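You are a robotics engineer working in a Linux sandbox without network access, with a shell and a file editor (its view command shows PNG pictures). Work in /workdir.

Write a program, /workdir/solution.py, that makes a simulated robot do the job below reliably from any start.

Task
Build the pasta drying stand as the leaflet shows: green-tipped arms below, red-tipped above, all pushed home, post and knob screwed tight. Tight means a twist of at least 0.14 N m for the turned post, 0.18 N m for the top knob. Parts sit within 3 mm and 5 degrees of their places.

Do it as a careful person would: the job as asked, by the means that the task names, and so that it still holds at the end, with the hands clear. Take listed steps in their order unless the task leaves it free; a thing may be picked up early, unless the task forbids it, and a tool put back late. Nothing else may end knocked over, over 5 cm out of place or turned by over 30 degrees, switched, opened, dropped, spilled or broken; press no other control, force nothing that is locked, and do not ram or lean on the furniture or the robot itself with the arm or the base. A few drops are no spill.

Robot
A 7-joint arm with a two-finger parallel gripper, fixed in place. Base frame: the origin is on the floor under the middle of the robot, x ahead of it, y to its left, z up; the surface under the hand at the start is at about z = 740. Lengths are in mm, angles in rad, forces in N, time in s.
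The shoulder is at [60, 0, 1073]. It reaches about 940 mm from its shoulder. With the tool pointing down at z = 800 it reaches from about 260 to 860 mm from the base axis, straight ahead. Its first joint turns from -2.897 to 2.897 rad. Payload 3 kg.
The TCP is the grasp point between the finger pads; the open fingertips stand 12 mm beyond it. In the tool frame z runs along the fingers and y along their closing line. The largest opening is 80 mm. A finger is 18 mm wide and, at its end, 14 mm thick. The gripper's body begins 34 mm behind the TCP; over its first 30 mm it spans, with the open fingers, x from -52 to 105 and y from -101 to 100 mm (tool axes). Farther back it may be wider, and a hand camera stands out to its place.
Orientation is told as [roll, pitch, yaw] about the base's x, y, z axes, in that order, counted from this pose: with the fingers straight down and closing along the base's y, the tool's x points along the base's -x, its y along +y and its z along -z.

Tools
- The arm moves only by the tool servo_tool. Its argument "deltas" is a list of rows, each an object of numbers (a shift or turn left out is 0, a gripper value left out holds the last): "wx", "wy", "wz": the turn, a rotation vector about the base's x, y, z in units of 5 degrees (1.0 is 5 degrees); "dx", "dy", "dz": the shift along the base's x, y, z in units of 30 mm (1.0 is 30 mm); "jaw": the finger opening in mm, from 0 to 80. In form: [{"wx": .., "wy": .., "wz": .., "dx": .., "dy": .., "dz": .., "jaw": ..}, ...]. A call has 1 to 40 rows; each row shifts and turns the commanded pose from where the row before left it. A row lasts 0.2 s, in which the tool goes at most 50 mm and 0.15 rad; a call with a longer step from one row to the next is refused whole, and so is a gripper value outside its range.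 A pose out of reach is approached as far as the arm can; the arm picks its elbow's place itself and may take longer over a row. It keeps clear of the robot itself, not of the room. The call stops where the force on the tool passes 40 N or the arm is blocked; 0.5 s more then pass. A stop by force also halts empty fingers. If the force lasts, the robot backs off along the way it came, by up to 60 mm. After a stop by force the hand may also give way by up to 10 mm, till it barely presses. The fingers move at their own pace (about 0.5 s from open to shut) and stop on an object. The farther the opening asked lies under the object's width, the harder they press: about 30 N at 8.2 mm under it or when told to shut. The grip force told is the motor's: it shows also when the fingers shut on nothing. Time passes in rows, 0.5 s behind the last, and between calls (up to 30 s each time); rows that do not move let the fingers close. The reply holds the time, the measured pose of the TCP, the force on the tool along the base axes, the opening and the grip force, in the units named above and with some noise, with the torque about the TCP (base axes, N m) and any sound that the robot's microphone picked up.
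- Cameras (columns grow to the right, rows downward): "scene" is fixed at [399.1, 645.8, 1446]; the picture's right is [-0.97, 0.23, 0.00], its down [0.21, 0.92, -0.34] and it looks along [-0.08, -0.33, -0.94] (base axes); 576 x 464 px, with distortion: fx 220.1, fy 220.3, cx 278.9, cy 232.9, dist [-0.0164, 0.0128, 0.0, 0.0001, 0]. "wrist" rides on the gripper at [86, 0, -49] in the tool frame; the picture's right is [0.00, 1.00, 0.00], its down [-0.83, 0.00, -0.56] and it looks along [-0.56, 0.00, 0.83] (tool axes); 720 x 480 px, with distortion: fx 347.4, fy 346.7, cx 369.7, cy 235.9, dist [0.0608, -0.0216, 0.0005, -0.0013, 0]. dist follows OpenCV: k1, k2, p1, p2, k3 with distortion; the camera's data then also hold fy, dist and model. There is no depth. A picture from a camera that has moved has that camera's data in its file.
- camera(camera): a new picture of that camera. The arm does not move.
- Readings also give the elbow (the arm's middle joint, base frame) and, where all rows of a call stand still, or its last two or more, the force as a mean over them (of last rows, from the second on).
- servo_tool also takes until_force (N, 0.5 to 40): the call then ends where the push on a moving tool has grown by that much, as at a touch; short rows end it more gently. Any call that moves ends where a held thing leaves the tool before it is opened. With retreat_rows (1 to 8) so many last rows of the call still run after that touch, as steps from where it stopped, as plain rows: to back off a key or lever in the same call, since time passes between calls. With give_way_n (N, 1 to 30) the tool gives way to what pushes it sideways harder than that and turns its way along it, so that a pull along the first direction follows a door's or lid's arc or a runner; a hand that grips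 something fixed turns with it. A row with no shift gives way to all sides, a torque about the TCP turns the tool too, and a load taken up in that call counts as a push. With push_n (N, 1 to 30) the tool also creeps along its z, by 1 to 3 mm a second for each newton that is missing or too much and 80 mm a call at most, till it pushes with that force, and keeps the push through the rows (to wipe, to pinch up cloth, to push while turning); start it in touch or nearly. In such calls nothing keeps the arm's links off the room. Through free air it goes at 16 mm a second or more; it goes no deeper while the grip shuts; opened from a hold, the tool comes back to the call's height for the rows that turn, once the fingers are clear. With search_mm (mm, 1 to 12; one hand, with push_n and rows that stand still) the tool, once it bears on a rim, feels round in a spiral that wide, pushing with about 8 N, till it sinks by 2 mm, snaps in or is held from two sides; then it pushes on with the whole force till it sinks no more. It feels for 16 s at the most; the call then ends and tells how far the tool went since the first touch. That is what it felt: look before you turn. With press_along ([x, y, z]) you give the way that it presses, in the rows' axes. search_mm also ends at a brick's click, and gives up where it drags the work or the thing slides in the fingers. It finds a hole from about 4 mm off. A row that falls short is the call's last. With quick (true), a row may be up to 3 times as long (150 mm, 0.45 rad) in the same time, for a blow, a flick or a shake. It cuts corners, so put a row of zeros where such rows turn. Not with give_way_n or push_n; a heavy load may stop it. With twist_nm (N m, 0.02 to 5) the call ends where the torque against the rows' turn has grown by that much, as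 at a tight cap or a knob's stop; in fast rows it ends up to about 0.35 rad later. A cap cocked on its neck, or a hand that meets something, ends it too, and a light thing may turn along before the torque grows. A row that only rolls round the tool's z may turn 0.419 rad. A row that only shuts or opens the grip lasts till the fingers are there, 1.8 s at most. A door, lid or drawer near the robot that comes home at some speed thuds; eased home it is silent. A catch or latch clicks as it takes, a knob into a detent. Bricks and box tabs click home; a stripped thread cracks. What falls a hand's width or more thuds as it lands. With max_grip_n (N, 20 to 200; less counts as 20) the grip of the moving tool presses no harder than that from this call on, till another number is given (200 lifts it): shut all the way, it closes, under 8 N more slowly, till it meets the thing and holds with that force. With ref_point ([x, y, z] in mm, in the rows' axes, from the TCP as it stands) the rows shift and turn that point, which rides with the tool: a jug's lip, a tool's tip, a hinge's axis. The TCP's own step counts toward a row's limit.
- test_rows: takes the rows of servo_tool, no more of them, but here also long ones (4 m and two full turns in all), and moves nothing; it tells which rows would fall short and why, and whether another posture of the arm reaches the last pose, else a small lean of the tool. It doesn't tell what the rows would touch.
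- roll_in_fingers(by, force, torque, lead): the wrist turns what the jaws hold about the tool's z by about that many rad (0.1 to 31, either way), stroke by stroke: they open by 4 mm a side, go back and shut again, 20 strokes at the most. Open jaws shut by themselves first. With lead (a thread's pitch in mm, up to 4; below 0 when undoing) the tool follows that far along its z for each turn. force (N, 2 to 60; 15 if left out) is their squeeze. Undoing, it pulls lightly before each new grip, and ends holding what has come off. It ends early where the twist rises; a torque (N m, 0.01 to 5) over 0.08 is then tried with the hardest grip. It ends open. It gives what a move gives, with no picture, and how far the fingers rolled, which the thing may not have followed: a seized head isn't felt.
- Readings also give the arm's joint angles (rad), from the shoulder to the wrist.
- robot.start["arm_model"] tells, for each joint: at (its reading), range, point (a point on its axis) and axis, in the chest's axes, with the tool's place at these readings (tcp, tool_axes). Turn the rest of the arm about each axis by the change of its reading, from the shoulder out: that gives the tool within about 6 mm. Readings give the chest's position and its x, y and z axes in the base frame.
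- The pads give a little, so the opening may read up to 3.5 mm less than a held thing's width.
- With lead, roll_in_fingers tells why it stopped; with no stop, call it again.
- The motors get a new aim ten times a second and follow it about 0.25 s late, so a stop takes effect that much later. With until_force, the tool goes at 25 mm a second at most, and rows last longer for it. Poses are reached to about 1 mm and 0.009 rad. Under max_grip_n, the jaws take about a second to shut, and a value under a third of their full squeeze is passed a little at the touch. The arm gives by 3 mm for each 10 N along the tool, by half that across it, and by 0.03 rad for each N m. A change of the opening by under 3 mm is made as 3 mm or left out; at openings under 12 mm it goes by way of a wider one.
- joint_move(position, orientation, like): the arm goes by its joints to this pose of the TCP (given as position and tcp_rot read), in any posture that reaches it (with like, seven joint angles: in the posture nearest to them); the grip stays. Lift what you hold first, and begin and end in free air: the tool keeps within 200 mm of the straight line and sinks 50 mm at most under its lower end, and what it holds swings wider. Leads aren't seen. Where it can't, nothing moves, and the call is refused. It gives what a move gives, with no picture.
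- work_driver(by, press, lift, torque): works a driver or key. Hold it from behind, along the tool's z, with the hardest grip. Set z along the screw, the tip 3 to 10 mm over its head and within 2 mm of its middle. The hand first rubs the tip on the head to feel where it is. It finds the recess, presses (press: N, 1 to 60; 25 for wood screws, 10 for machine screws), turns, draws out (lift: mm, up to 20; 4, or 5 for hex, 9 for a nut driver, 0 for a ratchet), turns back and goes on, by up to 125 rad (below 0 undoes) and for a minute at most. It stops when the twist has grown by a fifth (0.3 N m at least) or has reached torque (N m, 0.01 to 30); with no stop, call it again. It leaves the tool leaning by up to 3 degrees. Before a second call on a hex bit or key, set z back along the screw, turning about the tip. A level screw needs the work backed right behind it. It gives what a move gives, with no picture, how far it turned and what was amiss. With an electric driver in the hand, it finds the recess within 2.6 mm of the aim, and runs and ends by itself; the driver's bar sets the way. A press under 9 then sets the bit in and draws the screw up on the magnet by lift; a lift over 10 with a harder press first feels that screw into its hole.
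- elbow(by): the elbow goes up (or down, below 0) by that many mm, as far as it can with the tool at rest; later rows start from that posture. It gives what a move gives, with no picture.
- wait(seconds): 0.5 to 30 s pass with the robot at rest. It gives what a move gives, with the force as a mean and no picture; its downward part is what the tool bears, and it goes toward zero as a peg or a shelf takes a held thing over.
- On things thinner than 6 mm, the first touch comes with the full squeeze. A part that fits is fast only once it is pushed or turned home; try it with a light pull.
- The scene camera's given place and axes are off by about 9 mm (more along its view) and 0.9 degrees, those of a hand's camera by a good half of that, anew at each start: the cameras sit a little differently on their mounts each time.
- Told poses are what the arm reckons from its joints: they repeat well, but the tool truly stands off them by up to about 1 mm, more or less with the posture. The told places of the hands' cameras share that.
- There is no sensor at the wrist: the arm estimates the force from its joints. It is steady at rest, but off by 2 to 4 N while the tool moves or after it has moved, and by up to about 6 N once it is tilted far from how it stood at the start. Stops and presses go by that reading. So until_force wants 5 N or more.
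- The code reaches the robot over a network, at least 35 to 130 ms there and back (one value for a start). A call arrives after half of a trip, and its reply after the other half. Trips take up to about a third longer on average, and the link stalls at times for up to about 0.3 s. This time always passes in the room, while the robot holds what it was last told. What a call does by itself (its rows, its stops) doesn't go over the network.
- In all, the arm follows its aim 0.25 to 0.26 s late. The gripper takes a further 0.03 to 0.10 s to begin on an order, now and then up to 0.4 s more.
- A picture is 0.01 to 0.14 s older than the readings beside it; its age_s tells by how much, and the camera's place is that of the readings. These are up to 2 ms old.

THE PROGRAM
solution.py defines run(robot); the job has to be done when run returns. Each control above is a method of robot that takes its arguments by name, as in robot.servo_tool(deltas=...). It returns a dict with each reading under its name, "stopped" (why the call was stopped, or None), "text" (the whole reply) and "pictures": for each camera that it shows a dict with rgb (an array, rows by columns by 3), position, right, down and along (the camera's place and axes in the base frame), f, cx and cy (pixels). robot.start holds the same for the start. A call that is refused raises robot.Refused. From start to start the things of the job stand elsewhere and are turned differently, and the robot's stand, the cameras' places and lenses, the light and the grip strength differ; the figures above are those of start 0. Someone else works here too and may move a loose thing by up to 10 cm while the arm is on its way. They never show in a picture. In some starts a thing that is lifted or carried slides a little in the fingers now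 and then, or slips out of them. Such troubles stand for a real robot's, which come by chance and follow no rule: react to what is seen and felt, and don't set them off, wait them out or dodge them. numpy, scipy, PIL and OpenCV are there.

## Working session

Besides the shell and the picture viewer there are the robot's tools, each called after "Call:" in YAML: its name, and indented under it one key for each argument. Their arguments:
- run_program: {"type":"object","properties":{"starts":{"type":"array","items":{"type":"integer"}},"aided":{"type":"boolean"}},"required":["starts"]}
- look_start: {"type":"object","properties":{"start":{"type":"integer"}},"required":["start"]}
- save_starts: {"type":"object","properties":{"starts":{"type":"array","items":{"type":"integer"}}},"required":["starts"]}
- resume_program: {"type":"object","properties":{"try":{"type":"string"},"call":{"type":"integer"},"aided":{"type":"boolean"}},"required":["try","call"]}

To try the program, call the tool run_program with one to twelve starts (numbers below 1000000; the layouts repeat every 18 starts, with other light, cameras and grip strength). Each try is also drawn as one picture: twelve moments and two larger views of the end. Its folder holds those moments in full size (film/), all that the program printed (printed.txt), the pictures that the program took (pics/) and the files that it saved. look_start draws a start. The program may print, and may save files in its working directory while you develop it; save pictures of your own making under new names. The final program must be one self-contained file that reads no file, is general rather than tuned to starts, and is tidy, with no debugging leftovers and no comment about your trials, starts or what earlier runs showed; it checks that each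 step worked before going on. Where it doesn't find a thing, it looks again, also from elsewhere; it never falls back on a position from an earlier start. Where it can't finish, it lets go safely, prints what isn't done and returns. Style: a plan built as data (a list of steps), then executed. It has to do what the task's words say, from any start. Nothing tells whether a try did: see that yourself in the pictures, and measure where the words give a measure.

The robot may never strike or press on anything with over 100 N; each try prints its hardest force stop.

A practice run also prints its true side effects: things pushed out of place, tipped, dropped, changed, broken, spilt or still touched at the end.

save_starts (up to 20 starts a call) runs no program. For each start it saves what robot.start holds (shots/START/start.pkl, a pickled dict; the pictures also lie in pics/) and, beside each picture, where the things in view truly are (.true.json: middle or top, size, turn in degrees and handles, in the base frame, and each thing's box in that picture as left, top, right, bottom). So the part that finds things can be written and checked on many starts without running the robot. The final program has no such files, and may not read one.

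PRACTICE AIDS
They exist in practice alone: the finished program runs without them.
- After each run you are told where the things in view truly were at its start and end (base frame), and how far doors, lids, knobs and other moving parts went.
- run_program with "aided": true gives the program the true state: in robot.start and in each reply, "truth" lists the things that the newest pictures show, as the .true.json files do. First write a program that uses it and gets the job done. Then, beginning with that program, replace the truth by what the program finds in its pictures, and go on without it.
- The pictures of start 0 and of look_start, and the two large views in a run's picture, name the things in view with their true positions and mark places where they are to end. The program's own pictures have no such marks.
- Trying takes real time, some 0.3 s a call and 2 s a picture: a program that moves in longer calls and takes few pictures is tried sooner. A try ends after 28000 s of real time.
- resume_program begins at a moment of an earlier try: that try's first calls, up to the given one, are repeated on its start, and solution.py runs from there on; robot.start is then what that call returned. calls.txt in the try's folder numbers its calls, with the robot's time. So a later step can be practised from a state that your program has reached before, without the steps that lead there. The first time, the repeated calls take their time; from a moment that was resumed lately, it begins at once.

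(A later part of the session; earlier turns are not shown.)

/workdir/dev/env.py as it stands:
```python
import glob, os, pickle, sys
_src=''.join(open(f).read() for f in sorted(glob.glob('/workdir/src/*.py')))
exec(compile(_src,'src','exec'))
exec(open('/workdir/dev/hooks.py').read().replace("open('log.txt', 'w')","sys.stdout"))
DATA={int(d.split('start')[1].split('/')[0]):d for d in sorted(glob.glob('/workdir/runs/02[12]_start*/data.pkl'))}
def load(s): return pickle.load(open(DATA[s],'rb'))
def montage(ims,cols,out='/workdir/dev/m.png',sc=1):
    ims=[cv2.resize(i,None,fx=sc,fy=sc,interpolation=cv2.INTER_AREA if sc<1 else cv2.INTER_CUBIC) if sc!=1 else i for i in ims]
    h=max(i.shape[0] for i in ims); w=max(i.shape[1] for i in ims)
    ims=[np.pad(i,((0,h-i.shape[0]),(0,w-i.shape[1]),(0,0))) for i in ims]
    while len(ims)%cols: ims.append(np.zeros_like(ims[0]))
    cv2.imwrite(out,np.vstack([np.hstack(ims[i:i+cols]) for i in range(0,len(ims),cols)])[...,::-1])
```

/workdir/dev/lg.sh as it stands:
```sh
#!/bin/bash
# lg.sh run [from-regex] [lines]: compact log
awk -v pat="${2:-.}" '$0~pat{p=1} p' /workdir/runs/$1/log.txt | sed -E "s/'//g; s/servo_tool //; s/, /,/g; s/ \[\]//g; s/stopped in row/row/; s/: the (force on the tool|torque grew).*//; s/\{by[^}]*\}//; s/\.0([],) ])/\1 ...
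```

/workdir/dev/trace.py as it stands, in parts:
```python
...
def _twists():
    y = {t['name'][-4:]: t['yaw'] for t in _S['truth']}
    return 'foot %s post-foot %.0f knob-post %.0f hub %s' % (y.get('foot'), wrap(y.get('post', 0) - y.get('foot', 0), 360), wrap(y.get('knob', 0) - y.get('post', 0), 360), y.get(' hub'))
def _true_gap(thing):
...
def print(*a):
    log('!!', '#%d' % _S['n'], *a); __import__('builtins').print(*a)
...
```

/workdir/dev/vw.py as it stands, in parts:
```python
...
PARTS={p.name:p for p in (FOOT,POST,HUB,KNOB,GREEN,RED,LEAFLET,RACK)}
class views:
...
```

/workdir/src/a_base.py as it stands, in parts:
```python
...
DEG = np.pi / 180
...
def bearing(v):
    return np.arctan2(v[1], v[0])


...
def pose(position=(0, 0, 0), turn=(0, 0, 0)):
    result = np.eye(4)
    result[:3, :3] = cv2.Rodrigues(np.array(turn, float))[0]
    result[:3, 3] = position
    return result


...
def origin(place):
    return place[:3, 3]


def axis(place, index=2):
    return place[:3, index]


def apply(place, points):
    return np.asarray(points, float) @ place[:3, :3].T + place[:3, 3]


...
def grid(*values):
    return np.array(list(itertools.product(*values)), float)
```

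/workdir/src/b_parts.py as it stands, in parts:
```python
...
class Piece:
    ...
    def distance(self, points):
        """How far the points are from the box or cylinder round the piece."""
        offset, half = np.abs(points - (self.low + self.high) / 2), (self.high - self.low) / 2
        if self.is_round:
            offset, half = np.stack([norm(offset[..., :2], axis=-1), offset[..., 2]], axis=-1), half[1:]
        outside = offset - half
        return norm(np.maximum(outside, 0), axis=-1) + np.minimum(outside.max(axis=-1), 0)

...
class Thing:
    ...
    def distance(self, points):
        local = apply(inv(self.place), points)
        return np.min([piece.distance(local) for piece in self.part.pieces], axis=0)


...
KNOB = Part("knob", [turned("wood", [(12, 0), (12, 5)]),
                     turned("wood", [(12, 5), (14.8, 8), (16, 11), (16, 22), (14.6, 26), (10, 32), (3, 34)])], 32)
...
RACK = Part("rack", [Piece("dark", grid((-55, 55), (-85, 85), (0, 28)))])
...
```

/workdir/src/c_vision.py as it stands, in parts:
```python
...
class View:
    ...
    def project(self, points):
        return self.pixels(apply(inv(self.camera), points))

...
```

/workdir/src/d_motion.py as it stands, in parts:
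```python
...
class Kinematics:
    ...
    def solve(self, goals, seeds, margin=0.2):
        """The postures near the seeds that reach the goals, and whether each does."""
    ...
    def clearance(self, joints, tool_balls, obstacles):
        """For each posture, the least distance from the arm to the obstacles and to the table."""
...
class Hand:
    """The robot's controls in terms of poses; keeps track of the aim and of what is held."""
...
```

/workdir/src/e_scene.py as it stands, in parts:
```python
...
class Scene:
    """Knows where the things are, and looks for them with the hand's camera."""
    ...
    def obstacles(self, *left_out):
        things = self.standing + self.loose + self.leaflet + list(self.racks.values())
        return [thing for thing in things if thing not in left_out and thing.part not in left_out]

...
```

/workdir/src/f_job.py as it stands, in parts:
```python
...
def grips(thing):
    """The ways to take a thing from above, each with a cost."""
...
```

Call:
run_program:
  starts: [0,4,5,8,10,11]
  aided: true

```text
start 0: the program ran to its end; ended at 463 s after 219 calls; force stops 1, the hardest at 50 N; side effects: none; picture: runs/034_start0/film.png
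truly, at the start (base frame, mm): marble foot middle [301.0, 513.0, 758.0], turned -36.0 degrees; arm hub middle [581.0, 514.0, 768.0], turned -119.0 degrees; long green-tipped arm middle [51.0, 819.0, 764.0], turned -45.0 degrees; long green-tipped arm middle [81.0, 789.0, 764.0], turned -45.0 degrees; long green-tipped arm middle [110.0, 759.0, 764.0], turned -45.0 degrees; long green-tipped arm middle [140.0, 730.0, 764.0], turned -45.0 degrees; short red-tipped arm middle [518.0, 352.0, 764.0], turned -45.0 degrees; short red-tipped arm middle [547.0, 322.0, 764.0], turned -45.0 degrees; short red-tipped arm middle [577.0, 293.0, 764.0], turned -45.0 degrees; short red-tipped arm middle [607.0, 263.0, 764.0], turned -45.0 degrees; turned post middle [117.0, 581.0, 758.0], turned -155.0 degrees; top knob middle [386.0, 687.0, 757.0], turned 18.0 degrees
truly, at the end (base frame, mm): marble foot middle [301.0, 513.0, 758.0], turned -36.0 degrees; arm hub middle [301.0, 513.0, 935.0], turned -85.0 degrees; long green-tipped arm middle [51.0, 819.0, 764.0], turned -45.0 degrees; long green-tipped arm middle [81.0, 789.0, 764.0], turned -45.0 degrees; long green-tipped arm middle [110.0, 759.0, 764.0], turned -45.0 degrees; long green-tipped arm middle [140.0, 730.0, 764.0], turned -45.0 degrees; short red-tipped arm middle [518.0, 352.0, 764.0], turned -45.0 degrees; short red-tipped arm middle [547.0, 322.0, 764.0], turned -45.0 degrees; short red-tipped arm middle [577.0, 293.0, 764.0], turned -45.0 degrees; short red-tipped arm middle [607.0, 263.0, 764.0], turned -45.0 degrees; turned post middle [301.0, 513.0, 869.0], turned -50.0 degrees; top knob middle [386.0, 687.0, 757.0], turned 18.0 degrees
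Setback in 'set the knob on the pin': there is no room for the hand
Setback in 'set the knob on the pin': there is no room for the hand
Setback in 'set the knob on the pin': there is no room for the hand
Setback in 'set the knob on the pin': there is no room for the hand
Setback in 'set the knob on the pin': there is no room for the hand
Setback in 'set the knob on the pin': there is no room for the hand
Setback in 'set the knob on the pin': there is no room for the hand
Not done: set the knob on the pin; screw the knob down; tighten the knob; make room round the stand; push green-tipped arm 1 home; push green-tipped arm 2 home; push green-tipped arm 3 home; push green-tipped arm 4 home; push red-tipped arm 1 home; push red-tipped arm 2 home; push red-tipped arm 3 home; push red-tipped arm 4 home; check that the post and the knob are still tight; check that all the arms are still home

start 4: the program ran to its end; ended at 230 s after 125 calls; force stops 0; side effects: none; picture: runs/034_start4/film.png
truly, at the start (base frame, mm): marble foot middle [241.0, 442.0, 758.0], turned -18.0 degrees; arm hub middle [458.0, 430.0, 768.0], turned -33.0 degrees; long green-tipped arm middle [15.0, 783.0, 764.0], turned -45.0 degrees; long green-tipped arm middle [45.0, 754.0, 764.0], turned -45.0 degrees; long green-tipped arm middle [75.0, 724.0, 764.0], turned -45.0 degrees; long green-tipped arm middle [105.0, 694.0, 764.0], turned -45.0 degrees; short red-tipped arm middle [482.0, 317.0, 764.0], turned -45.0 degrees; short red-tipped arm middle [512.0, 287.0, 764.0], turned -45.0 degrees; short red-tipped arm middle [542.0, 257.0, 764.0], turned -45.0 degrees; short red-tipped arm middle [571.0, 228.0, 764.0], turned -45.0 degrees; turned post middle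 [173.0, 665.0, 758.0], turned -129.0 degrees; top knob middle [628.0, 351.0, 757.0], turned 162.0 degrees
truly, at the end (base frame, mm): marble foot middle [241.0, 442.0, 758.0], turned -18.0 degrees; arm hub middle [458.0, 430.0, 768.0], turned -33.0 degrees; long green-tipped arm middle [15.0, 783.0, 764.0], turned -45.0 degrees; long green-tipped arm middle [45.0, 754.0, 764.0], turned -45.0 degrees; long green-tipped arm middle [75.0, 724.0, 764.0], turned -45.0 degrees; long green-tipped arm middle [105.0, 694.0, 764.0], turned -45.0 degrees; short red-tipped arm middle [482.0, 317.0, 764.0], turned -45.0 degrees; short red-tipped arm middle [512.0, 287.0, 764.0], turned -45.0 degrees; short red-tipped arm middle [542.0, 257.0, 764.0], turned -45.0 degrees; short red-tipped arm middle [571.0, 228.0, 764.0], turned -45.0 degrees; turned post middle [170.0, 669.0, 758.0], turned 141.0 degrees; top knob middle [628.0, 351.0, 757.0], turned 162.0 degrees
Setback in 'stand the post on the foot's stud': the post slipped out of the fingers
Setback in 'stand the post on the foot's stud': there is no room for the hand
Setback in 'stand the post on the foot's stud': there is no room for the hand
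Setback in 'stand the post on the foot's stud': there is no room for the hand
Setback in 'stand the post on the foot's stud': there is no room for the hand
Setback in 'stand the post on the foot's stud': there is no room for the hand
Setback in 'stand the post on the foot's stud': there is no room for the hand
Not done: stand the post on the foot's stud; screw the post down by its pin; tighten the post; slide the hub onto the pin; set the knob on the pin; screw the knob down; tighten the knob; make room round the stand; push green-tipped arm 1 home; push green-tipped arm 2 home; push green-tipped arm 3 home; push green-tipped arm 4 home; push red-tipped arm 1 home; push red-tipped arm 2 home; push red-tipped arm 3 home; push red-tipped arm 4 home; check that the post and the knob are still tight; check that all the arms are still home

start 5: the program ran to its end; ended at 1162 s after 553 calls; force stops 0; side effects: none; picture: runs/034_start5/film.png
truly, at the start (base frame, mm): marble foot middle [238.0, 551.0, 758.0], turned 163.0 degrees; arm hub middle [272.0, 339.0, 768.0], turned 73.0 degrees; long green-tipped arm middle [-20.0, 819.0, 764.0], turned -45.0 degrees; long green-tipped arm middle [10.0, 789.0, 764.0], turned -45.0 degrees; long green-tipped arm middle [40.0, 759.0, 764.0], turned -45.0 degrees; long green-tipped arm middle [69.0, 730.0, 764.0], turned -45.0 degrees; short red-tipped arm middle [447.0, 352.0, 764.0], turned -45.0 degrees; short red-tipped arm middle [477.0, 322.0, 764.0], turned -45.0 degrees; short red-tipped arm middle [506.0, 293.0, 764.0], turned -45.0 degrees; short red-tipped arm middle [536.0, 263.0, 764.0], turned -45.0 degrees; turned post middle [120.0, 663.0, 758.0], turned 27.0 degrees; top knob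 middle [438.0, 553.0, 757.0], turned -134.0 degrees
truly, at the end (base frame, mm): marble foot middle [235.0, 552.0, 758.0], turned 161.0 degrees; arm hub middle [235.0, 552.0, 935.0], turned 101.0 degrees; long green-tipped arm middle [218.0, 643.0, 921.0], turned 11.0 degrees; long green-tipped arm middle [145.0, 534.0, 921.0], turned 101.0 degrees; long green-tipped arm middle [326.0, 571.0, 922.0], turned -79.0 degrees; long green-tipped arm middle [254.0, 462.0, 920.0], turned -168.0 degrees; short red-tipped arm middle [175.0, 593.0, 943.0], turned 57.0 degrees; short red-tipped arm middle [276.0, 613.0, 943.0], turned -34.0 degrees; short red-tipped arm middle [195.0, 492.0, 943.0], turned 146.0 degrees; short red-tipped arm middle [296.0, 512.0, 943.0], turned -124.0 degrees; turned post middle [235.0, 552.0, 869.0], turned 158.0 degrees; top knob middle [235.0, 552.0, 980.0], turned -160.0 degrees
The stand is built.

start 8: the program ran to its end; ended at 1051 s after 505 calls; force stops 0; side effects: none; picture: runs/034_start8/film.png
truly, at the start (base frame, mm): marble foot middle [450.0, 328.0, 758.0], turned 142.0 degrees; arm hub middle [591.0, 153.0, 768.0], turned -8.0 degrees; long green-tipped arm middle [565.0, 643.0, 764.0], turned -90.0 degrees; long green-tipped arm middle [565.0, 601.0, 764.0], turned -90.0 degrees; long green-tipped arm middle [565.0, 559.0, 764.0], turned -90.0 degrees; long green-tipped arm middle [565.0, 517.0, 764.0], turned -90.0 degrees; short red-tipped arm middle [565.0, -17.0, 764.0], turned -90.0 degrees; short red-tipped arm middle [565.0, -59.0, 764.0], turned -90.0 degrees; short red-tipped arm middle [565.0, -101.0, 764.0], turned -90.0 degrees; short red-tipped arm middle [565.0, -143.0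, 764.0], turned -90.0 degrees; turned post middle [653.0, 463.0, 758.0], turned 179.0 degrees; top knob middle [666.0, 80.0, 757.0], turned -18.0 degrees
truly, at the end (base frame, mm): marble foot middle [451.0, 327.0, 758.0], turned 142.0 degrees; arm hub middle [451.0, 327.0, 935.0], turned 25.0 degrees; long green-tipped arm middle [412.0, 411.0, 920.0], turned 25.0 degrees; long green-tipped arm middle [535.0, 365.0, 921.0], turned -65.0 degrees; long green-tipped arm middle [489.0, 242.0, 922.0], turned -156.0 degrees; long green-tipped arm middle [366.0, 289.0, 921.0], turned 114.0 degrees; short red-tipped arm middle [476.0, 395.0, 943.0], turned -20.0 degrees; short red-tipped arm middle [565.0, -77.0, 769.0], turned 77.0 degrees; short red-tipped arm middle [565.0, -101.0, 764.0], turned -91.0 degrees; short red-tipped arm middle [565.0, -143.0, 764.0], turned -90.0 degrees; turned post middle [451.0, 327.0, 869.0], turned -21.0 degrees; top knob middle [451.0, 327.0, 980.0], turned 0.0 degrees
Setback in 'push red-tipped arm 2 home': the red-tipped arm slipped out of the fingers
Setback in 'push red-tipped arm 2 home': there is no room for the hand
Setback in 'push red-tipped arm 2 home': there is no room for the hand
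Setback in 'push red-tipped arm 2 home': there is no room for the hand
Setback in 'push red-tipped arm 2 home': there is no room for the hand
Setback in 'push red-tipped arm 2 home': there is no room for the hand
Setback in 'push red-tipped arm 2 home': there is no room for the hand
Not done: push red-tipped arm 2 home; push red-tipped arm 3 home; push red-tipped arm 4 home; check that the post and the knob are still tight; check that all the arms are still home

start 10: the program ran to its end; ended at 980 s after 468 calls; force stops 0; side effects: none; picture: runs/034_start10/film.png
truly, at the start (base frame, mm): marble foot middle [327.0, 364.0, 758.0], turned -35.0 degrees; arm hub middle [382.0, 542.0, 768.0], turned -57.0 degrees; long green-tipped arm middle [122.0, 748.0, 764.0], turned -45.0 degrees; long green-tipped arm middle [151.0, 718.0, 764.0], turned -45.0 degrees; long green-tipped arm middle [181.0, 689.0, 764.0], turned -45.0 degrees; long green-tipped arm middle [211.0, 659.0, 764.0], turned -45.0 degrees; short red-tipped arm middle [588.0, 281.0, 764.0], turned -45.0 degrees; short red-tipped arm middle [618.0, 252.0, 764.0], turned -45.0 degrees; short red-tipped arm middle [648.0, 222.0, 764.0], turned -45.0 degrees; short red-tipped arm middle [677.0, 192.0, 764.0], turned -45.0 degrees; turned post middle [313.0, 588.0, 758.0], turned -132.0 degrees; top knob middle [550.0, 355.0, 757.0], turned 43.0 degrees
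truly, at the end (base frame, mm): marble foot middle [305.0, 379.0, 758.0], turned -36.0 degrees; arm hub middle [305.0, 379.0, 935.0], turned -52.0 degrees; long green-tipped arm middle [122.0, 748.0, 764.0], turned -45.0 degrees; long green-tipped arm middle [151.0, 718.0, 764.0], turned -45.0 degrees; long green-tipped arm middle [181.0, 688.0, 764.0], turned -46.0 degrees; long green-tipped arm middle [361.0, 304.0, 921.0], turned -144.0 degrees; short red-tipped arm middle [588.0, 281.0, 764.0], turned -45.0 degrees; short red-tipped arm middle [618.0, 252.0, 764.0], turned -45.0 degrees; short red-tipped arm middle [648.0, 222.0, 764.0], turned -45.0 degrees; short red-tipped arm middle [677.0, 192.0, 764.0], turned -45.0 degrees; turned post middle [305.0, 379.0, 869.0], turned 112.0 degrees; top knob middle [305.0, 379.0, 980.0], turned 25.0 degrees
Setback in 'push green-tipped arm 2 home': it found no way there; nothing moved
Setback in 'push green-tipped arm 2 home': it found no way there; nothing moved
Setback in 'push green-tipped arm 2 home': it found no way there; nothing moved
Setback in 'push green-tipped arm 2 home': it found no way there; nothing moved
Setback in 'push green-tipped arm 2 home': it found no way there; nothing moved
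Setback in 'push green-tipped arm 2 home': it found no way there; nothing moved
Setback in 'push green-tipped arm 2 home': it found no way there; nothing moved
Not done: push green-tipped arm 2 home; push green-tipped arm 3 home; push green-tipped arm 4 home; push red-tipped arm 1 home; push red-tipped arm 2 home; push red-tipped arm 3 home; push red-tipped arm 4 home; check that the post and the knob are still tight; check that all the arms are still home

start 11: the program ran to its end; ended at 2006 s after 1111 calls; force stops 0; side effects: none; picture: runs/034_start11/film.png
truly, at the start (base frame, mm): marble foot middle [264.0, 479.0, 758.0], turned -133.0 degrees; arm hub middle [371.0, 398.0, 768.0], turned 41.0 degrees; long green-tipped arm middle [86.0, 783.0, 764.0], turned -45.0 degrees; long green-tipped arm middle [116.0, 754.0, 764.0], turned -45.0 degrees; long green-tipped arm middle [146.0, 724.0, 764.0], turned -45.0 degrees; long green-tipped arm middle [175.0, 694.0, 764.0], turned -45.0 degrees; short red-tipped arm middle [553.0, 317.0, 764.0], turned -45.0 degrees; short red-tipped arm middle [583.0, 287.0, 764.0], turned -45.0 degrees; short red-tipped arm middle [612.0, 258.0, 764.0], turned -45.0 degrees; short red-tipped arm middle [642.0, 228.0, 764.0], turned -45.0 degrees; turned post middle [187.0, 632.0, 758.0], turned -161.0 degrees; top knob middle [514.0, 430.0, 757.0], turned -161.0 degrees
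truly, at the end (base frame, mm): marble foot middle [254.0, 481.0, 758.0], turned -146.0 degrees; arm hub middle [254.0, 481.0, 935.0], turned 52.0 degrees; long green-tipped arm middle [181.0, 539.0, 920.0], turned 51.0 degrees; long green-tipped arm middle [311.0, 554.0, 921.0], turned -39.0 degrees; long green-tipped arm middle [196.0, 408.0, 921.0], turned 142.0 degrees; long green-tipped arm middle [328.0, 422.0, 920.0], turned -128.0 degrees; short red-tipped arm middle [181.0, 473.0, 943.0], turned 97.0 degrees; short red-tipped arm middle [247.0, 554.0, 943.0], turned 5.0 degrees; short red-tipped arm middle [261.0, 409.0, 943.0], turned -174.0 degrees; short red-tipped arm middle [326.0, 490.0, 943.0], turned -83.0 degrees; turned post middle [254.0, 481.0, 869.0], turned -112.0 degrees; top knob middle [254.0, 481.0, 980.0], turned -148.0 degrees; leaflet middle [574.0, 734.0, 873.0], turned -46.0 degrees
Setback in 'stand the post on the foot's stud': there is no room for the hand
Setback in 'stand the post on the foot's stud': the post slipped out of the fingers
Setback in 'slide the hub onto the pin': the hub slipped out of the fingers
Setback in 'tighten the knob': the knob does not get tight
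Setback in 'tighten the knob': the knob does not get tight
Setback in 'tighten the knob': the knob does not get tight
Setback in 'tighten the knob': the knob does not get tight
Setback in 'push green-tipped arm 4 home': the green-tipped arm slipped out of the fingers
Setback in 'push green-tipped arm 4 home': the green-tipped arm slipped out of the fingers
Setback in 'push red-tipped arm 2 home': the arm missed its hole
The stand is built.
```

```bash
cd /workdir
echo S0; W=210 dev/lg.sh 034_start0 '.' 70 | grep -v "sweep\|inspect\|stand 3" | head -36; echo S4;  W=210 dev/lg.sh 034_start4 '.' 22| grep -v "sweep\|inspect\|stand 3"
```

```text
S0
== find the parts #0 t 0.0
 calib {br:0.97} [-3.4,-1.5,-3.2] [-0.5,0.5,0.2] bal [1,1,1]
 survey:foot [0.3,0.3,0]; post [0.3,-0,0] yaw 0.2; gree [0.7,-0,0] yaw -0.0; gree [0.3,-0.8,0] yaw 0.3; gree [-0.1,-0.3,0] yaw -0.1; gree [0.4,-0.8,0] yaw -0.1; red- [-1,0,0] yaw -0.1; red- [-0.9,-0.5,0] yaw -0
== stand the post on the foots stud #21 t 27.2
 locate #23 post {st:0.89,wo:0.95} moved [-0.7,0.5,0] err [-0.4,0.4,0] yaw 0.3 tilt 90.0/90
 hold #31 {st:0.86,wo:0.68} end [-100.2,0,-0.2] seen [-99.9,-0.1,0.2] pitch -0 err [-0.5,0.1,-0.7] yaw -90.8 tilt 90.0/90 gap 27.2 29.4
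 hold #38 {st:0.91,wo:0.75} end [-100.2,0,-0.2] seen [-99.8,-0,0.3] pitch -0 err [-0.6,0.9,1.2] tilt 0.1/0 gap 27.2 30.1
 #42 {until_force:6} p [300.8,513.2,867.7] F [-2.8,0.7,1.5] T [-0.64,0.13,-0.03] gap 27.2 row 3
 top post {st:0.84,wo:0.98} over seat 4.3 err [0.1,0.1,-0.5] tilt 0.0/0
== screw the post down by its pin #55 t 89.0
 foot #57 {br:1.0} shift [0.2,0.2] err [0.3,0.3,0] tilt 0.0/0 F [1.5,0,0.4]
 #62 roll_in_fingers  p [301.7,513.1,952.5] F [0.5,0.2,-0.1] T [0.02,0.17,0.09] gap 17.9 [rolled:10.001] 
 #63 roll_in_fingers  p [301.1,512.9,950.6] F [0,-0.1,0.8] T [-0.12,-0.01,0.2] gap 17.9 [rolled:10.001] 
 #64 roll_in_fingers  p [301.2,513.1,950] F [-0.8,-0.4,-0.6] T [-0.12,-0.03,0.07] gap 17.9 [rolled:4.171] the twist at the wrist rose to the torqu
 top post {st:0.83,wo:0.99} over seat -0.4 err [0.1,0.1,-0.5] tilt 0.0/0
== tighten the post #72 t 220.6
 foot #77 {br:1.0} shift [3.7,0.7] err [3.9,0.7,0] tilt 0.0/0 F [1.6,-3.2,-0.5]
 twist #84 0.20 F [1.4,-2.2,7.3] gap 55.0
 #88 {twist_nm:0.6} p [301,513.1,861.7] F [1.3,-2.5,-0.8] T [-0.19,0.18,0.07] gap 27.2 row 3
 twist #89 -0.11 F [1.3,-2.5,-0.8] gap 55.0
 twist #94 0.25 F [5.5,-6.4,8.2] gap 55.0
== slide the hub onto the pin #104 t 265.1
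 locate #106 hub {da:0.72} moved [0.4,-0.2,0] err [0.2,-0.4,0] yaw 44.3 tilt 0.0/0
 #111 {} p [581.2,514.1,778.4] F [0.3,0.2,1] T [-0.02,0.08,0.18] gap 57.9 row 1
 hold #118 {da:0.66} end [-0.1,0,38] seen [0.5,-0.2,37.9] pitch 0 err [0.4,0.6,0.3] yaw -44.9 tilt 0.2/0 gap 57.9 30.5
 foot #118 {br:0.85} shift [-0.1,0] err [-0.1,-0.2,0] tilt 0.0/0 F [1,-0.9,-0.1]
 #122 {until_force:6} p [301,513.2,944.9] F [-0.1,0.1,1.1] T [0.07,0.08,0.12] gap 57.9 row 4
 top hub {da:0.81} over seat -0.1 err [-0,-0,0] yaw -0.3 tilt 0.0/0
== set the knob on the pin #132 t 309.6
!! #132 Setback in set the knob on the pin:there is no room for the hand
 survey:foot [0,-0.1,0]; gree [-0,-1.1,0] yaw -0.2; gree [0.4,-0.3,0] yaw 0.0; gree [0.1,-0.9,0] yaw -0.2; gree [-0.2,-0.4,0] yaw -0.0; red- [-1,-1,0] yaw -0.1; red- [-0.7,-1.3,0] yaw -0.1; red- [-1.2,-0.7,0] y
!! #145 Setback in set the knob on the pin:there is no room for the hand
 survey:foot [-0,-0.4,0]; gree [0.4,-0.1,0] yaw 0.1; gree [-0.2,-1.1,0] yaw -0.1; gree [-0.2,-0.4,0] yaw -0.1; gree [0.5,-0.6,0] yaw -0.1; red- [-0.6,-0.4,0] yaw -0.1; red- [-0.4,-0.7,0] yaw 0.1; red- [-0.9,-0.
!! #160 Setback in set the knob on the pin:there is no room for the hand
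 survey:foot [-0.1,-0.2,0]; gree [-0.3,-1.3,0] yaw 0.0; gree [0.3,-0.3,0] yaw 0.1; gree [0.5,-0.1,0] yaw -0.3; gree [0,0,0] yaw -0.3; red- [-0.6,-1.1,0] yaw 0.0; red- [-1,-0.9,0] yaw 0.1; red- [-0.5,-0.7,0] yaw
!! #175 Setback in set the knob on the pin:there is no room for the hand
S4
== find the parts #0 t 0.0
 calib {br:0.97} [-0.9,-5.8,-1.6] [0.1,0.1,0.1] bal [0.99,1.01,1]
 survey:foot [0.6,0.2,0]; post [0.7,-1.2,0] yaw 0.0; gree [0.9,-1.1,0] yaw -0.1; gree [0.5,-0.6,0] yaw -0.1; gree [1.1,-1.5,0] yaw 0.1; gree [1.3,-1,0] yaw 0.1; red- [0.3,-0.6,0] yaw -0.2; red- [0.3,-0.7,0] yaw
== stand the post on the foots stud #21 t 27.5
 locate #23 post {wo:0.98,st:0.79} moved [-0.2,0.2,0] err [0.5,-1,0] yaw 0.4 tilt 90.0/90
 hold #29 {wo:0.89,st:0.68} end [-100,-0,-0.4] seen [-100,0.3,-0.4] pitch 0 err [0.7,-0.3,-0.2] yaw -90.3 tilt 89.9/90 gap 27.4 23.3
 #32 {} p [177.7,669.1,990.4] F [1.4,-0.5,-1.4] T [-0.16,0.13,0.04] gap 0 row 5:the held thing left th [heard:thud]
!! #32 Setback in stand the post on the foots stud:the post slipped out of the fingers
 examine #51 post {wo:0.99,st:0.39} [171.9,669,758] err [1.9,-0,0] yaw 89.6 tilt 90.0/90
 survey:foot [0.8,0.5,0]; post [1.9,-0,0] yaw 89.6; gree [0.2,-1,0] yaw -0.0; gree [1.2,-1.1,0] yaw 0.1; gree [0.6,-1.2,0] yaw 0.1; gree [0.8,-1.7,0] yaw 0.0; red- [-0.5,-0.3,0] yaw -0.0; red- [-0.1,-0.7,0] yaw
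!! #51 Setback in stand the post on the foots stud:there is no room for the hand
 survey:foot [0.9,0.5,0]; post [1.5,-0.1,0] yaw 89.7; gree [0.4,-0.8,0] yaw -0.1; gree [0.3,-0.4,0] yaw -0.2; gree [1.3,-0.7,0] yaw -0.0; gree [0.8,-1.1,0] yaw -0.1; red- [0.3,-0.6,0] yaw -0.1; red- [0.3,-0.6,0
!! #66 Setback in stand the post on the foots stud:there is no room for the hand
```

```bash
cd /workdir && echo S8; W=200 dev/lg.sh 034_start8 'push red-tipped arm 2' 14 | grep -v "sweep\|inspect\|stand 3"; echo S10;  W=200 dev/lg.sh 034_start10 'push green-tipped arm 2' 8| grep -v "sweep\|inspect\|stand 3"; echo S11; W=170 dev/lg.sh 034_start11 '.' 400| grep  "!!\|==\|twist\|examine\|row\|short" | head -120 | awk '/twist #/{printf " %s",$3; next}{print}' | cut -c1-260
```

```text
S8
== push red 2 home #394 t 875.2
 locate #397 red-t {wo:0.95,re:0.91} moved [0.3,0.4,0] err [0.3,-0.4,0] yaw -0.2 tilt 90.0/90
 hold #407 {wo:1,re:0.9} end [-82.1,0,0.5] seen [-81.1,-0.2,0.2] pitch -0 err [1.6,-0.1,0.5] yaw 0.1 tilt 89.9/90 gap 10.8 38.2
 #410 {} p [581.8,-58.9,1050.1] F [0.1,1.6,-0.2] T [-0.2,-0.13,0.02] gap 0 row 6:the held thing left th [heard:thud,thud]
!! #410 Setback in push red 2 home:the red-tipped arm slipped out of the fingers
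 examine #432 red-t {wo:0.92,re:0.65} [565.4,-77.8,769.8] err [0.4,-0.8,0.8] yaw -0.6 tilt 90.0/90
 survey:foot [0.5,-0.6,0]; red- [-0,-0.8,0] yaw -0.3; red- [0.2,-0.8,0] yaw 0.7; red- [0.4,-0.8,0.8] yaw -0.6 leaflet [793,186,740] 0 true [886,188,873]
!! #432 Setback in push red 2 home:there is no room for the hand
S10
== push green 2 home #268 t 682.5
 locate #270 green {gr:0.98,wo:0.98} moved [-0.2,0.6,0] err [-0.6,0.6,0] yaw -0.1 tilt 90.0/90
 hold #275 {gr:0.98,wo:0.93} end [-86.2,-0,0.2] seen [-86.5,0.5,0.1] pitch -0 err [-0.7,0.3,-0.3] yaw -0 tilt 89.9/90 gap 10.6 43.1
 REFUSED joint_move it found no way there; nothing moved
!! #280 Setback in push green 2 home:it found no way there; nothing moved
S11
== find the parts #0 t 0.0
== stand the post on the foots stud #21 t 30.2
!! #21 Setback in stand the post on the foots stud:there is no room for the hand
 examine #40 post {wo:0.96,st:0.23} [251.7,653.6,758] err [64.7,21.6,0] yaw 179.5 tilt 90.0/90
 #50 {} p [247,651.1,823.7] F [-0.1,0.9,0.2] T [0.1,0.08,-0.06] gap 0 row 2:the held thing left th
!! #50 Setback in stand the post on the foots stud:the post slipped out of the fingers
 examine #71 post {wo:0.95,st:0.38} [200.5,612.5,758] err [-0.5,-0.5,0] yaw -89.9 tilt 90.0/90
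 #101 {until_force:6} p [266.6,477.6,868.1] F [1.2,4.6,-1.1] T [0.56,-0.24,0.96] gap 27.1 row 3
== screw the post down by its pin #114 t 200.0
== tighten the post #136 t 350.3
 0.14 0.24 0.28 0.25== slide the hub onto the pin #174 t 403.7
 #184 {} p [371.2,397.4,843.6] F [0.2,0.2,-0.2] T [-0.07,-0.1,-0.03] gap 6.5 row 2:the held thing left th
!! #184 Setback in slide the hub onto the pin:the hub slipped out of the fingers
 examine #209 hub {da:0.91} [357,435.8,768] err [-0,-0.2,0] yaw 0.1 tilt 0.0/0
 #231 {until_force:6} p [256.5,483.4,944.3] F [-2.6,1.1,3.3] T [-0.07,-0.38,0.26] gap 58.1 row 4
== set the knob on the pin #241 t 503.7
 #262 {until_force:6} p [256.8,482.9,990.9] F [-2.2,1,3.2] T [-0.18,-0.2,0.03] gap 31.2 row 4
== screw the knob down #272 t 545.3
 #287 roll_in_fingers  p [256.6,482,983.3] F [-0.9,2.9,1.2] T [-0.35,-0.22,-0.08] gap 48.2 [rolled:7.522] the twist at the wrist rose to the torqu
== tighten the knob #295 t 743.9
 0.23 0.13 0.15 0.22 0.09 0.11 0.12 0.17 0.11 0.13 0.15 0.16!! #364 Setback in tighten the knob:the knob does not get tight
 0.17 0.12 0.13 0.14 0.14 0.12 0.11 0.10 #430 {twist_nm:0.6} p [257,481.9,983.4] F [0,2.7,0.2] T [-0.35,0.01,0.06] gap 31.2 row 3
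 -0.04 0.09 0.18 0.14!! #449 Setback in tighten the knob:the knob does not get tight
 0.26 0.09 0.17 0.14 0.16 0.14 0.16 0.15 0.13 0.14 0.15 0.15!! #536 Setback in tighten the knob:the knob does not get tight
 0.19 0.17 0.13 0.17 0.14 0.15 0.14 0.18 0.17 0.19 0.17 0.12!! #618 Setback in tighten the knob:the knob does not get tight
 0.17 0.21 0.18 0.16 0.19 0.15 0.16 0.17 0.19== make room round the stand #689 t 1297.2
== push green 1 home #689 t 1297.2
== push green 2 home #720 t 1344.3
== push green 3 home #751 t 1396.0
== push green 4 home #781 t 1443.4
!! #790 Setback in push green 4 home:the green-tipped arm slipped out of the fingers
 examine #811 green {wo:0.94,gr:0.91} [101.3,780.2,768.3] err [0.3,-0.8,-0.7] yaw -0.1 tilt 90.1/90
!! #827 Setback in push green 4 home:the green-tipped arm slipped out of the fingers
 examine #848 green {wo:0.75,gr:0.84} [-48.6,593.6,746] err [-0.6,-0.4,0] yaw 0.1 tilt 90.0/90
== push red 1 home #877 t 1603.9
== push red 2 home #909 t 1664.1
!! #937 Setback in push red 2 home:the arm missed its hole
== push red 3 home #970 t 1775.1
== push red 4 home #1005 t 1828.7
== check that the post and the knob are still tight #1038 t 1882.9
 0.22 0.01 0.16 -0.05 0.20 #1076 {twist_nm:0.6} p [254.7,481.2,982.4] F [-1.6,-0.3,1.6] T [0.23,-0.14,0.23] gap 31.2 row 4
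 -0.02== check that all the arms are still home #1086 t 1951.8
!! #1111 The stand is built.
```

```bash
cd /workdir && for s in 5 8 10 11; do echo S$s $(grep -m1 "hold #" runs/034_start$s/log.txt | awk '{print $NF}'); grep "==\|twist #\|inspect" runs/034_start$s/log.txt | awk '/twist #/{printf " %s/%s",$3,$7; next} /inspect/{sub(/.*foot /,"pf ",$0); printf " {%s}",$0; next} /tight|set the knob/{printf "\n  %s %s %s:",$2,$3,$4}' | sed 's/\]//g; s/knob-post/kp/g; s/ hub [-0-9.]*//g' | cut -c1-420; echo; done; grep "twist #3[0-6]" runs/034_start11/log.txt | head -5
```

```text
S5 29.5
 {pf -3 kp 66} {pf 11 kp 52}
  tighten the post: 0.21/6.3 0.29/7.0 0.27/6.3 {pf -3 kp 66} {pf -3 kp 66}
  set the knob: {pf -3 kp 56} {pf 3 kp 43}
  tighten the knob: 0.38/7.1 0.17/6.9 0.28/7.2 0.25/6.8 {pf -4 kp 44}
  check that the: 0.23/7.7 0.23/6.7 0.14/6.7 0.27/7.2 {pf -3 kp 42}

S8 37.9
 {pf -162 kp 2} {pf -147 kp -13}
  tighten the post: 0.18/7.3 0.29/9.2 0.32/4.5 {pf -162 kp 2} {pf -162 kp 2}
  set the knob: {pf -162 kp 32} {pf -162 kp 33}
  tighten the knob: 0.23/5.0 0.29/6.3 0.30/6.5 {pf -163 kp 21} {pf -163 kp 21} {pf -163 kp 21} {pf -163 kp 21} {pf -163 kp 21} {pf -163 kp 21} {pf -163 kp 21}

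S10 43.2
 {pf 148 kp -70} {pf 157 kp -79}
  tighten the post: 0.32/8.3 0.14/5.9 0.29/8.0 {pf 148 kp -70} {pf 148 kp -70}
  set the knob: {pf 148 kp -51} {pf 155 kp -86}
  tighten the knob: 0.43/7.6 0.29/6.5 0.32/6.3 {pf 148 kp -87} {pf 148 kp -88} {pf 148 kp -87} {pf 148 kp -87} {pf 148 kp -87} {pf 148 kp -87} {pf 148 kp -87} {pf 148 kp -87}

S11 20.5
 {pf -28 kp 0} {pf 57 kp -85} {pf 34 kp -62} {pf 51 kp -67}
  tighten the post: 0.14/7.4 0.24/7.3 0.28/7.3 0.25/5.1 {pf 34 kp -50} {pf 34 kp -50} {pf 34 kp -50}
  set the knob: {pf 34 kp -30} {pf 34 kp -31}
  tighten the knob: 0.23/6.2 0.13/5.8 0.15/5.9 0.22/5.6 0.09/6.6 0.11/4.9 0.12/7.5 0.17/6.5 0.11/7.8 0.13/8.8 0.15/6.6 0.16/7.0 {pf 34 kp -32} 0.17/8.1 0.12/6.7 0.13/6.2 0.14/6.2 0.14/5.8 0.12/5.9 0.11/7.2 0.10/6.6 -0.04/0.2 0.09/8.2 0.18/4.6 0.14/8.3 {pf 34 kp -33} 0.26/6.0 0.09/8.6 0.17/6.5 0.14/5.9 0.16/6.5 0.14/5.2 0.16/6.5 0.15/5.5 0.13/6.3 0.14/8.4 0.15/7.4 0.15/6.2 {pf 34 kp -34} 0.19/6.8 0.17/6.7 0.13/6.3 0.1
  check that the: 0.22/5.4 0.01/3.5 0.16/7.1 -0.05/4.7 0.20/6.3 -0.02/1.6 {pf 34 kp -36}

     twist #306 0.23 F [1.4, -0.5, 6.2] gap 54.7
     twist #311 0.13 F [-1.0, -1.2, 5.8] gap 55.2
     twist #316 0.15 F [-3.2, 0.4, 5.9] gap 55.2
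     twist #321 0.22 F [0.1, -1.3, 5.6] gap 55.4
     twist #326 0.09 F [-3.3, -1.9, 6.6] gap 55.2
```

```bash
cd /workdir && cat > dev/x.py <<'EOF'
exec(open('/workdir/dev/vw.py').read())
ims=[]
for r,lo,hi in (('034_start11',21,41),('034_start4',45,52)):
    V=views(r)
    for n in [n for n in V if lo<n<hi][-4 if lo==21 else -2:]:
        v=V[n]; T=[t for t in v.d['truth'] if 'post' in t['name']]
        if not T: continue
        c=v.project(np.array(T[0]['centre'],float)); x,y=int(np.clip(c[0],160,560)),int(np.clip(c[1],130,350))
        ims.append(v.rgb.astype(np.uint8)[y-130:y+130,x-160:x+160])
montage(ims,3,sc=1.25)
EOF
timeout 100 python3 dev/x.py
```

```text
(no output)
```

View /workdir/dev/m.png

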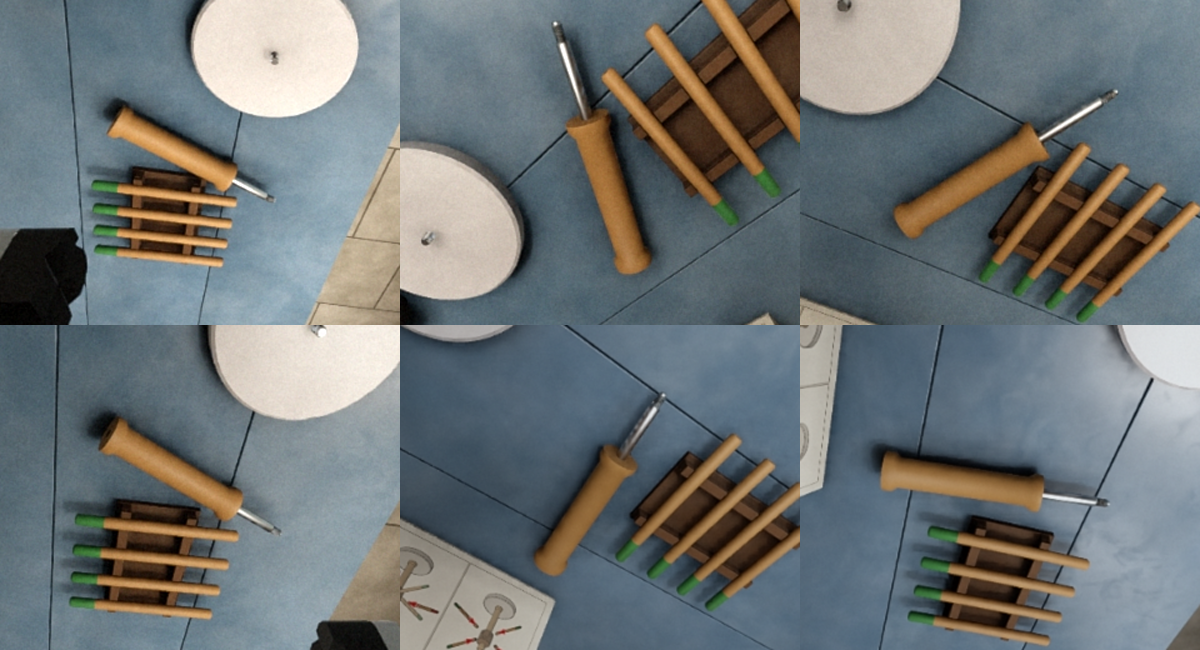

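```bash
cd /workdir
W=190 dev/lg.sh 034_start11 'push red-tipped arm 2' 16 | grep -v "sweep\|inspect\|stand 3\|survey"; cat > dev/x.py <<'EOF'
exec(open('/workdir/dev/vw.py').read())
st=pickle.load(open('runs/034_start0/states.pkl','rb'))['set the knob on the pin'][1]
model=pickle.load(open('runs/034_start0/model.pkl','rb'))
start=pickle.load(open('shots/0/start.pkl','rb'))
class R: pass
r=R(); r.start=start; start.setdefault('stopped',None)
hand=Hand(r); sc=Scene(hand,None); L=lambda ts:[Thing(PARTS[n],p) for n,p in ts]
sc.stand,sc.built,sc.loose,sc.leaflet,sc.racks=st['stand'],L(st['built']),L(st['loose']),L(st['leaflet']),{PARTS[n]:Thing(RACK,p) for n,p in st['racks']}
knob=[t for t in sc.loose if t.part is KNOB][0]; print(origin(knob.place), origin(sc.leaflet[0].place), axis(sc.leaflet[0].place), sc.leaflet[0].distance(knob.middle))
body=hand.body(55)
for cost,g in list(grips(knob))[::5]:
    c=apply(g,body[:,:3]); print(round(bearing(axis(g,0))/DEG),{t.part.name[:4]:int((t.distance(c)-body[:,3]).min()) for t in sc.obstacles(knob) if (t.distance(c)-body[:,3]).min()<5},end='; ')
EOF
timeout 100 python3 dev/x.py
```

```text
== push red 2 home #909 t 1664.1
 locate #912 red-t {re:0.94,wo:0.93} moved [1.4,1,0] err [0.1,0.2,0] yaw -0 tilt 90.0/90
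 hold #922 {re:0.98,wo:0.88} end [-81.8,0,0.3] seen [-80.9,0.5,0.5] pitch 0 err [0.5,0.6,-0.1] yaw -0 tilt 90.0/90 gap 11 20.8
 hold #930 {re:0.8,wo:0.92} end [-81.8,0,0.3] seen [-81.5,3,-1.9] pitch 0 err [1.8,0.8,5.4] yaw 1.3 tilt 89.9/85 gap 11 21.2
 foot #930 {br:0.94} shift [0.5,0] err [0.2,0.2,0] tilt 0.0/0 F [-2.5,3,1.2]
 hold #934 {re:0.93,wo:0.9} end [-81.8,3,-1.9] seen [-81.9,1.4,1] pitch 0 err [0.5,-0.4,0.9] yaw 0.5 tilt 89.8/87 gap 11 20.9
 foot #934 {br:0.76} shift [-0.5,-3.7] err [-0.3,-2.5,-3] tilt 0.0/2 F [-4.5,8.9,-0.5]
 x arm_gap #934 {br:0.76}
!! #937 Setback in push red 2 home:the arm missed its hole
 hold #956 {re:0.94,wo:0.75} end [-81.8,3,1] seen [-80.4,1,14] pitch 8 err [0.8,-0.5,0.2] yaw -0.5 tilt 82.1/81 gap 11 20.6
 foot #956 {br:0.89} shift [0.2,0.1] err [0.5,-0.1,0] tilt 0.0/0 F [-0.8,2.6,-0.2]
 hold #963 {re:0.9,wo:0.94} end [-80.4,1,14] seen [-79.2,-0.1,15.1] pitch 0 err [-0.1,0.5,-1] yaw -0.3 tilt 89.8/90 gap 10.8 21.6
[386.21 686.99 740.  ] [482.99 727.85 740.  ] [0.35 0.31 0.88] 100.72205411947066
0 {}; 15 {}; 30 {}; 45 {}; 60 {}; 75 {}; 90 {}; 105 {}; 120 {}; 135 {}; 150 {}; 165 {}; 180 {}; -165 {}; -150 {}; -135 {}; -120 {}; -105 {}; -90 {}; -75 {}; -60 {}; -45 {}; -30 {}; -15 {}; 
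```

```bash
cd /workdir && cat >> dev/x.py <<'EOF'
print()
k=hand.kinematics
for cost,g in list(grips(knob))[::20]:
    for run in ([g@pose(-Z*85)],[pose(Z*15)@g],[g]):
        seeds=np.array(k.seeds(g)); J,ok=k.solve(run*3,seeds)
        print(round(bearing(axis(g,0))/DEG),ok.astype(int),k.clearance(J,body,sc.obstacles(knob)),end=' | ')
    print()
print([(t.part.name,origin(t.place).round()) for t in sc.obstacles(knob)])
EOF
timeout 100 python3 dev/x.py | tail -7
```

```text
0 [1 1 1] (array([47.06, 45.25, 47.05]), array([93., 93., 93.])) | 0 [1 1 1] (array([-14.2 , -10.67,  -9.16]), array([23., 23., 23.])) | 0 [1 1 1] (array([-27.13, -23.63, -21.72]), array([8., 8., 8.])) | 
60 [1 1 1] (array([47.04, 45.25, 47.01]), array([93., 93., 93.])) | 60 [1 1 1] (array([-14.21, -10.66,  -9.19]), array([23., 23., 23.])) | 60 [1 1 1] (array([-27.13, -23.63, -21.75]), array([8., 8., 8.])) | 
120 [1 1 1] (array([45.7 , 45.04, 45.7 ]), array([93., 93., 93.])) | 120 [1 1 1] (array([ -9.65, -11.02,  -9.65]), array([23., 23., 23.])) | 120 [1 1 1] (array([-23.  , -23.83, -23.  ]), array([8., 8., 8.])) | 
180 [1 1 1] (array([47.05, 45.29, 46.98]), array([93., 93., 93.])) | 180 [1 1 1] (array([-14.21, -10.64,  -9.22]), array([23., 23., 23.])) | 180 [1 1 1] (array([-27.14, -23.59, -21.79]), array([8., 8., 8.])) | 
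-120 [1 1 1] (array([47.07, 45.3 , 47.01]), array([93., 93., 93.])) | -120 [1 1 1] (array([-14.19, -10.62,  -9.18]), array([23., 23., 23.])) | -120 [1 1 1] (array([-27.13, -23.57, -21.75]), array([8., 8., 8.])) | 
-60 [1 1 1] (array([47.08, 45.28, 47.05]), array([93., 93., 93.])) | -60 [1 1 1] (array([-14.19, -10.63,  -9.15]), array([23., 23., 23.])) | -60 [1 1 1] (array([-27.13, -23.59, -21.72]), array([8., 8., 8.])) | 
[('foot', array([301., 513., 740.])), ('post', array([301., 513., 762.])), ('hub', array([301., 513., 907.])), ('green-tipped arm', array([ 51., 699., 764.])), ('green-tipped arm', array([ 81., 669., 764.])), ('green-tipped arm', array([ 21., 729., 764.])), ('green-tipped arm', array([ -9., 758., 764.])), ('red-tipped arm', array([471., 306., 764.])), ('red-tipped arm', array([560., 217., 764.])), ('red-tipped arm', array([501., 277., 764.])), ('red-tipped arm', array([530., 247., 764.])), ('leaflet', array([483., 728., 740.])), ('rack', array([ 96., 774., 740.])), ('rack', array([562., 307., 740.]))]
```

```bash
cd /workdir && cat > dev/x.py <<'EOF'
exec(open('/workdir/dev/vw.py').read())
st=pickle.load(open('runs/034_start5/states.pkl','rb'))['make room round the stand'][1]
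racks={n:p for n,p in st['racks']}
V=views('034_start5'); loc=[(int(n),k) for n,k in re.findall(r'locate #(\d+) (\w+)',V.log)]
ims=[]
def box(im,v,P,hx,hy,z0,z1,x0=0,col=(255,255,0)):
    pts=grid((x0-hx,x0+hx),(-hy,hy),(z0,z1))
    for a,b in itertools.combinations(pts,2):
        if (a!=b).sum()==1:
            for u in v.project(apply(P,np.linspace(a,b,40))): cv2.circle(im,tuple(int(round(x)) for x in u),0,col)
for k,nm,hx,rx in (('green','green-tipped arm',55,45),('red','red-tipped arm',43,34)):
    for n in [n for n,kk in loc if kk==k][2:3]:
        v=V[n]; im=v.rgb.astype(np.uint8).copy(); im=np.clip(im*1.6,0,255).astype(np.uint8); P=racks[nm]
        box(im,v,P,hx,80,0,8)
        for s in (-1,1): box(im,v,P,5,80,8,24,s*rx,(0,255,255))
        ims.append(im)
montage(ims,2,sc=1)
EOF
timeout 100 python3 dev/x.py
```

```text
(no output)
```

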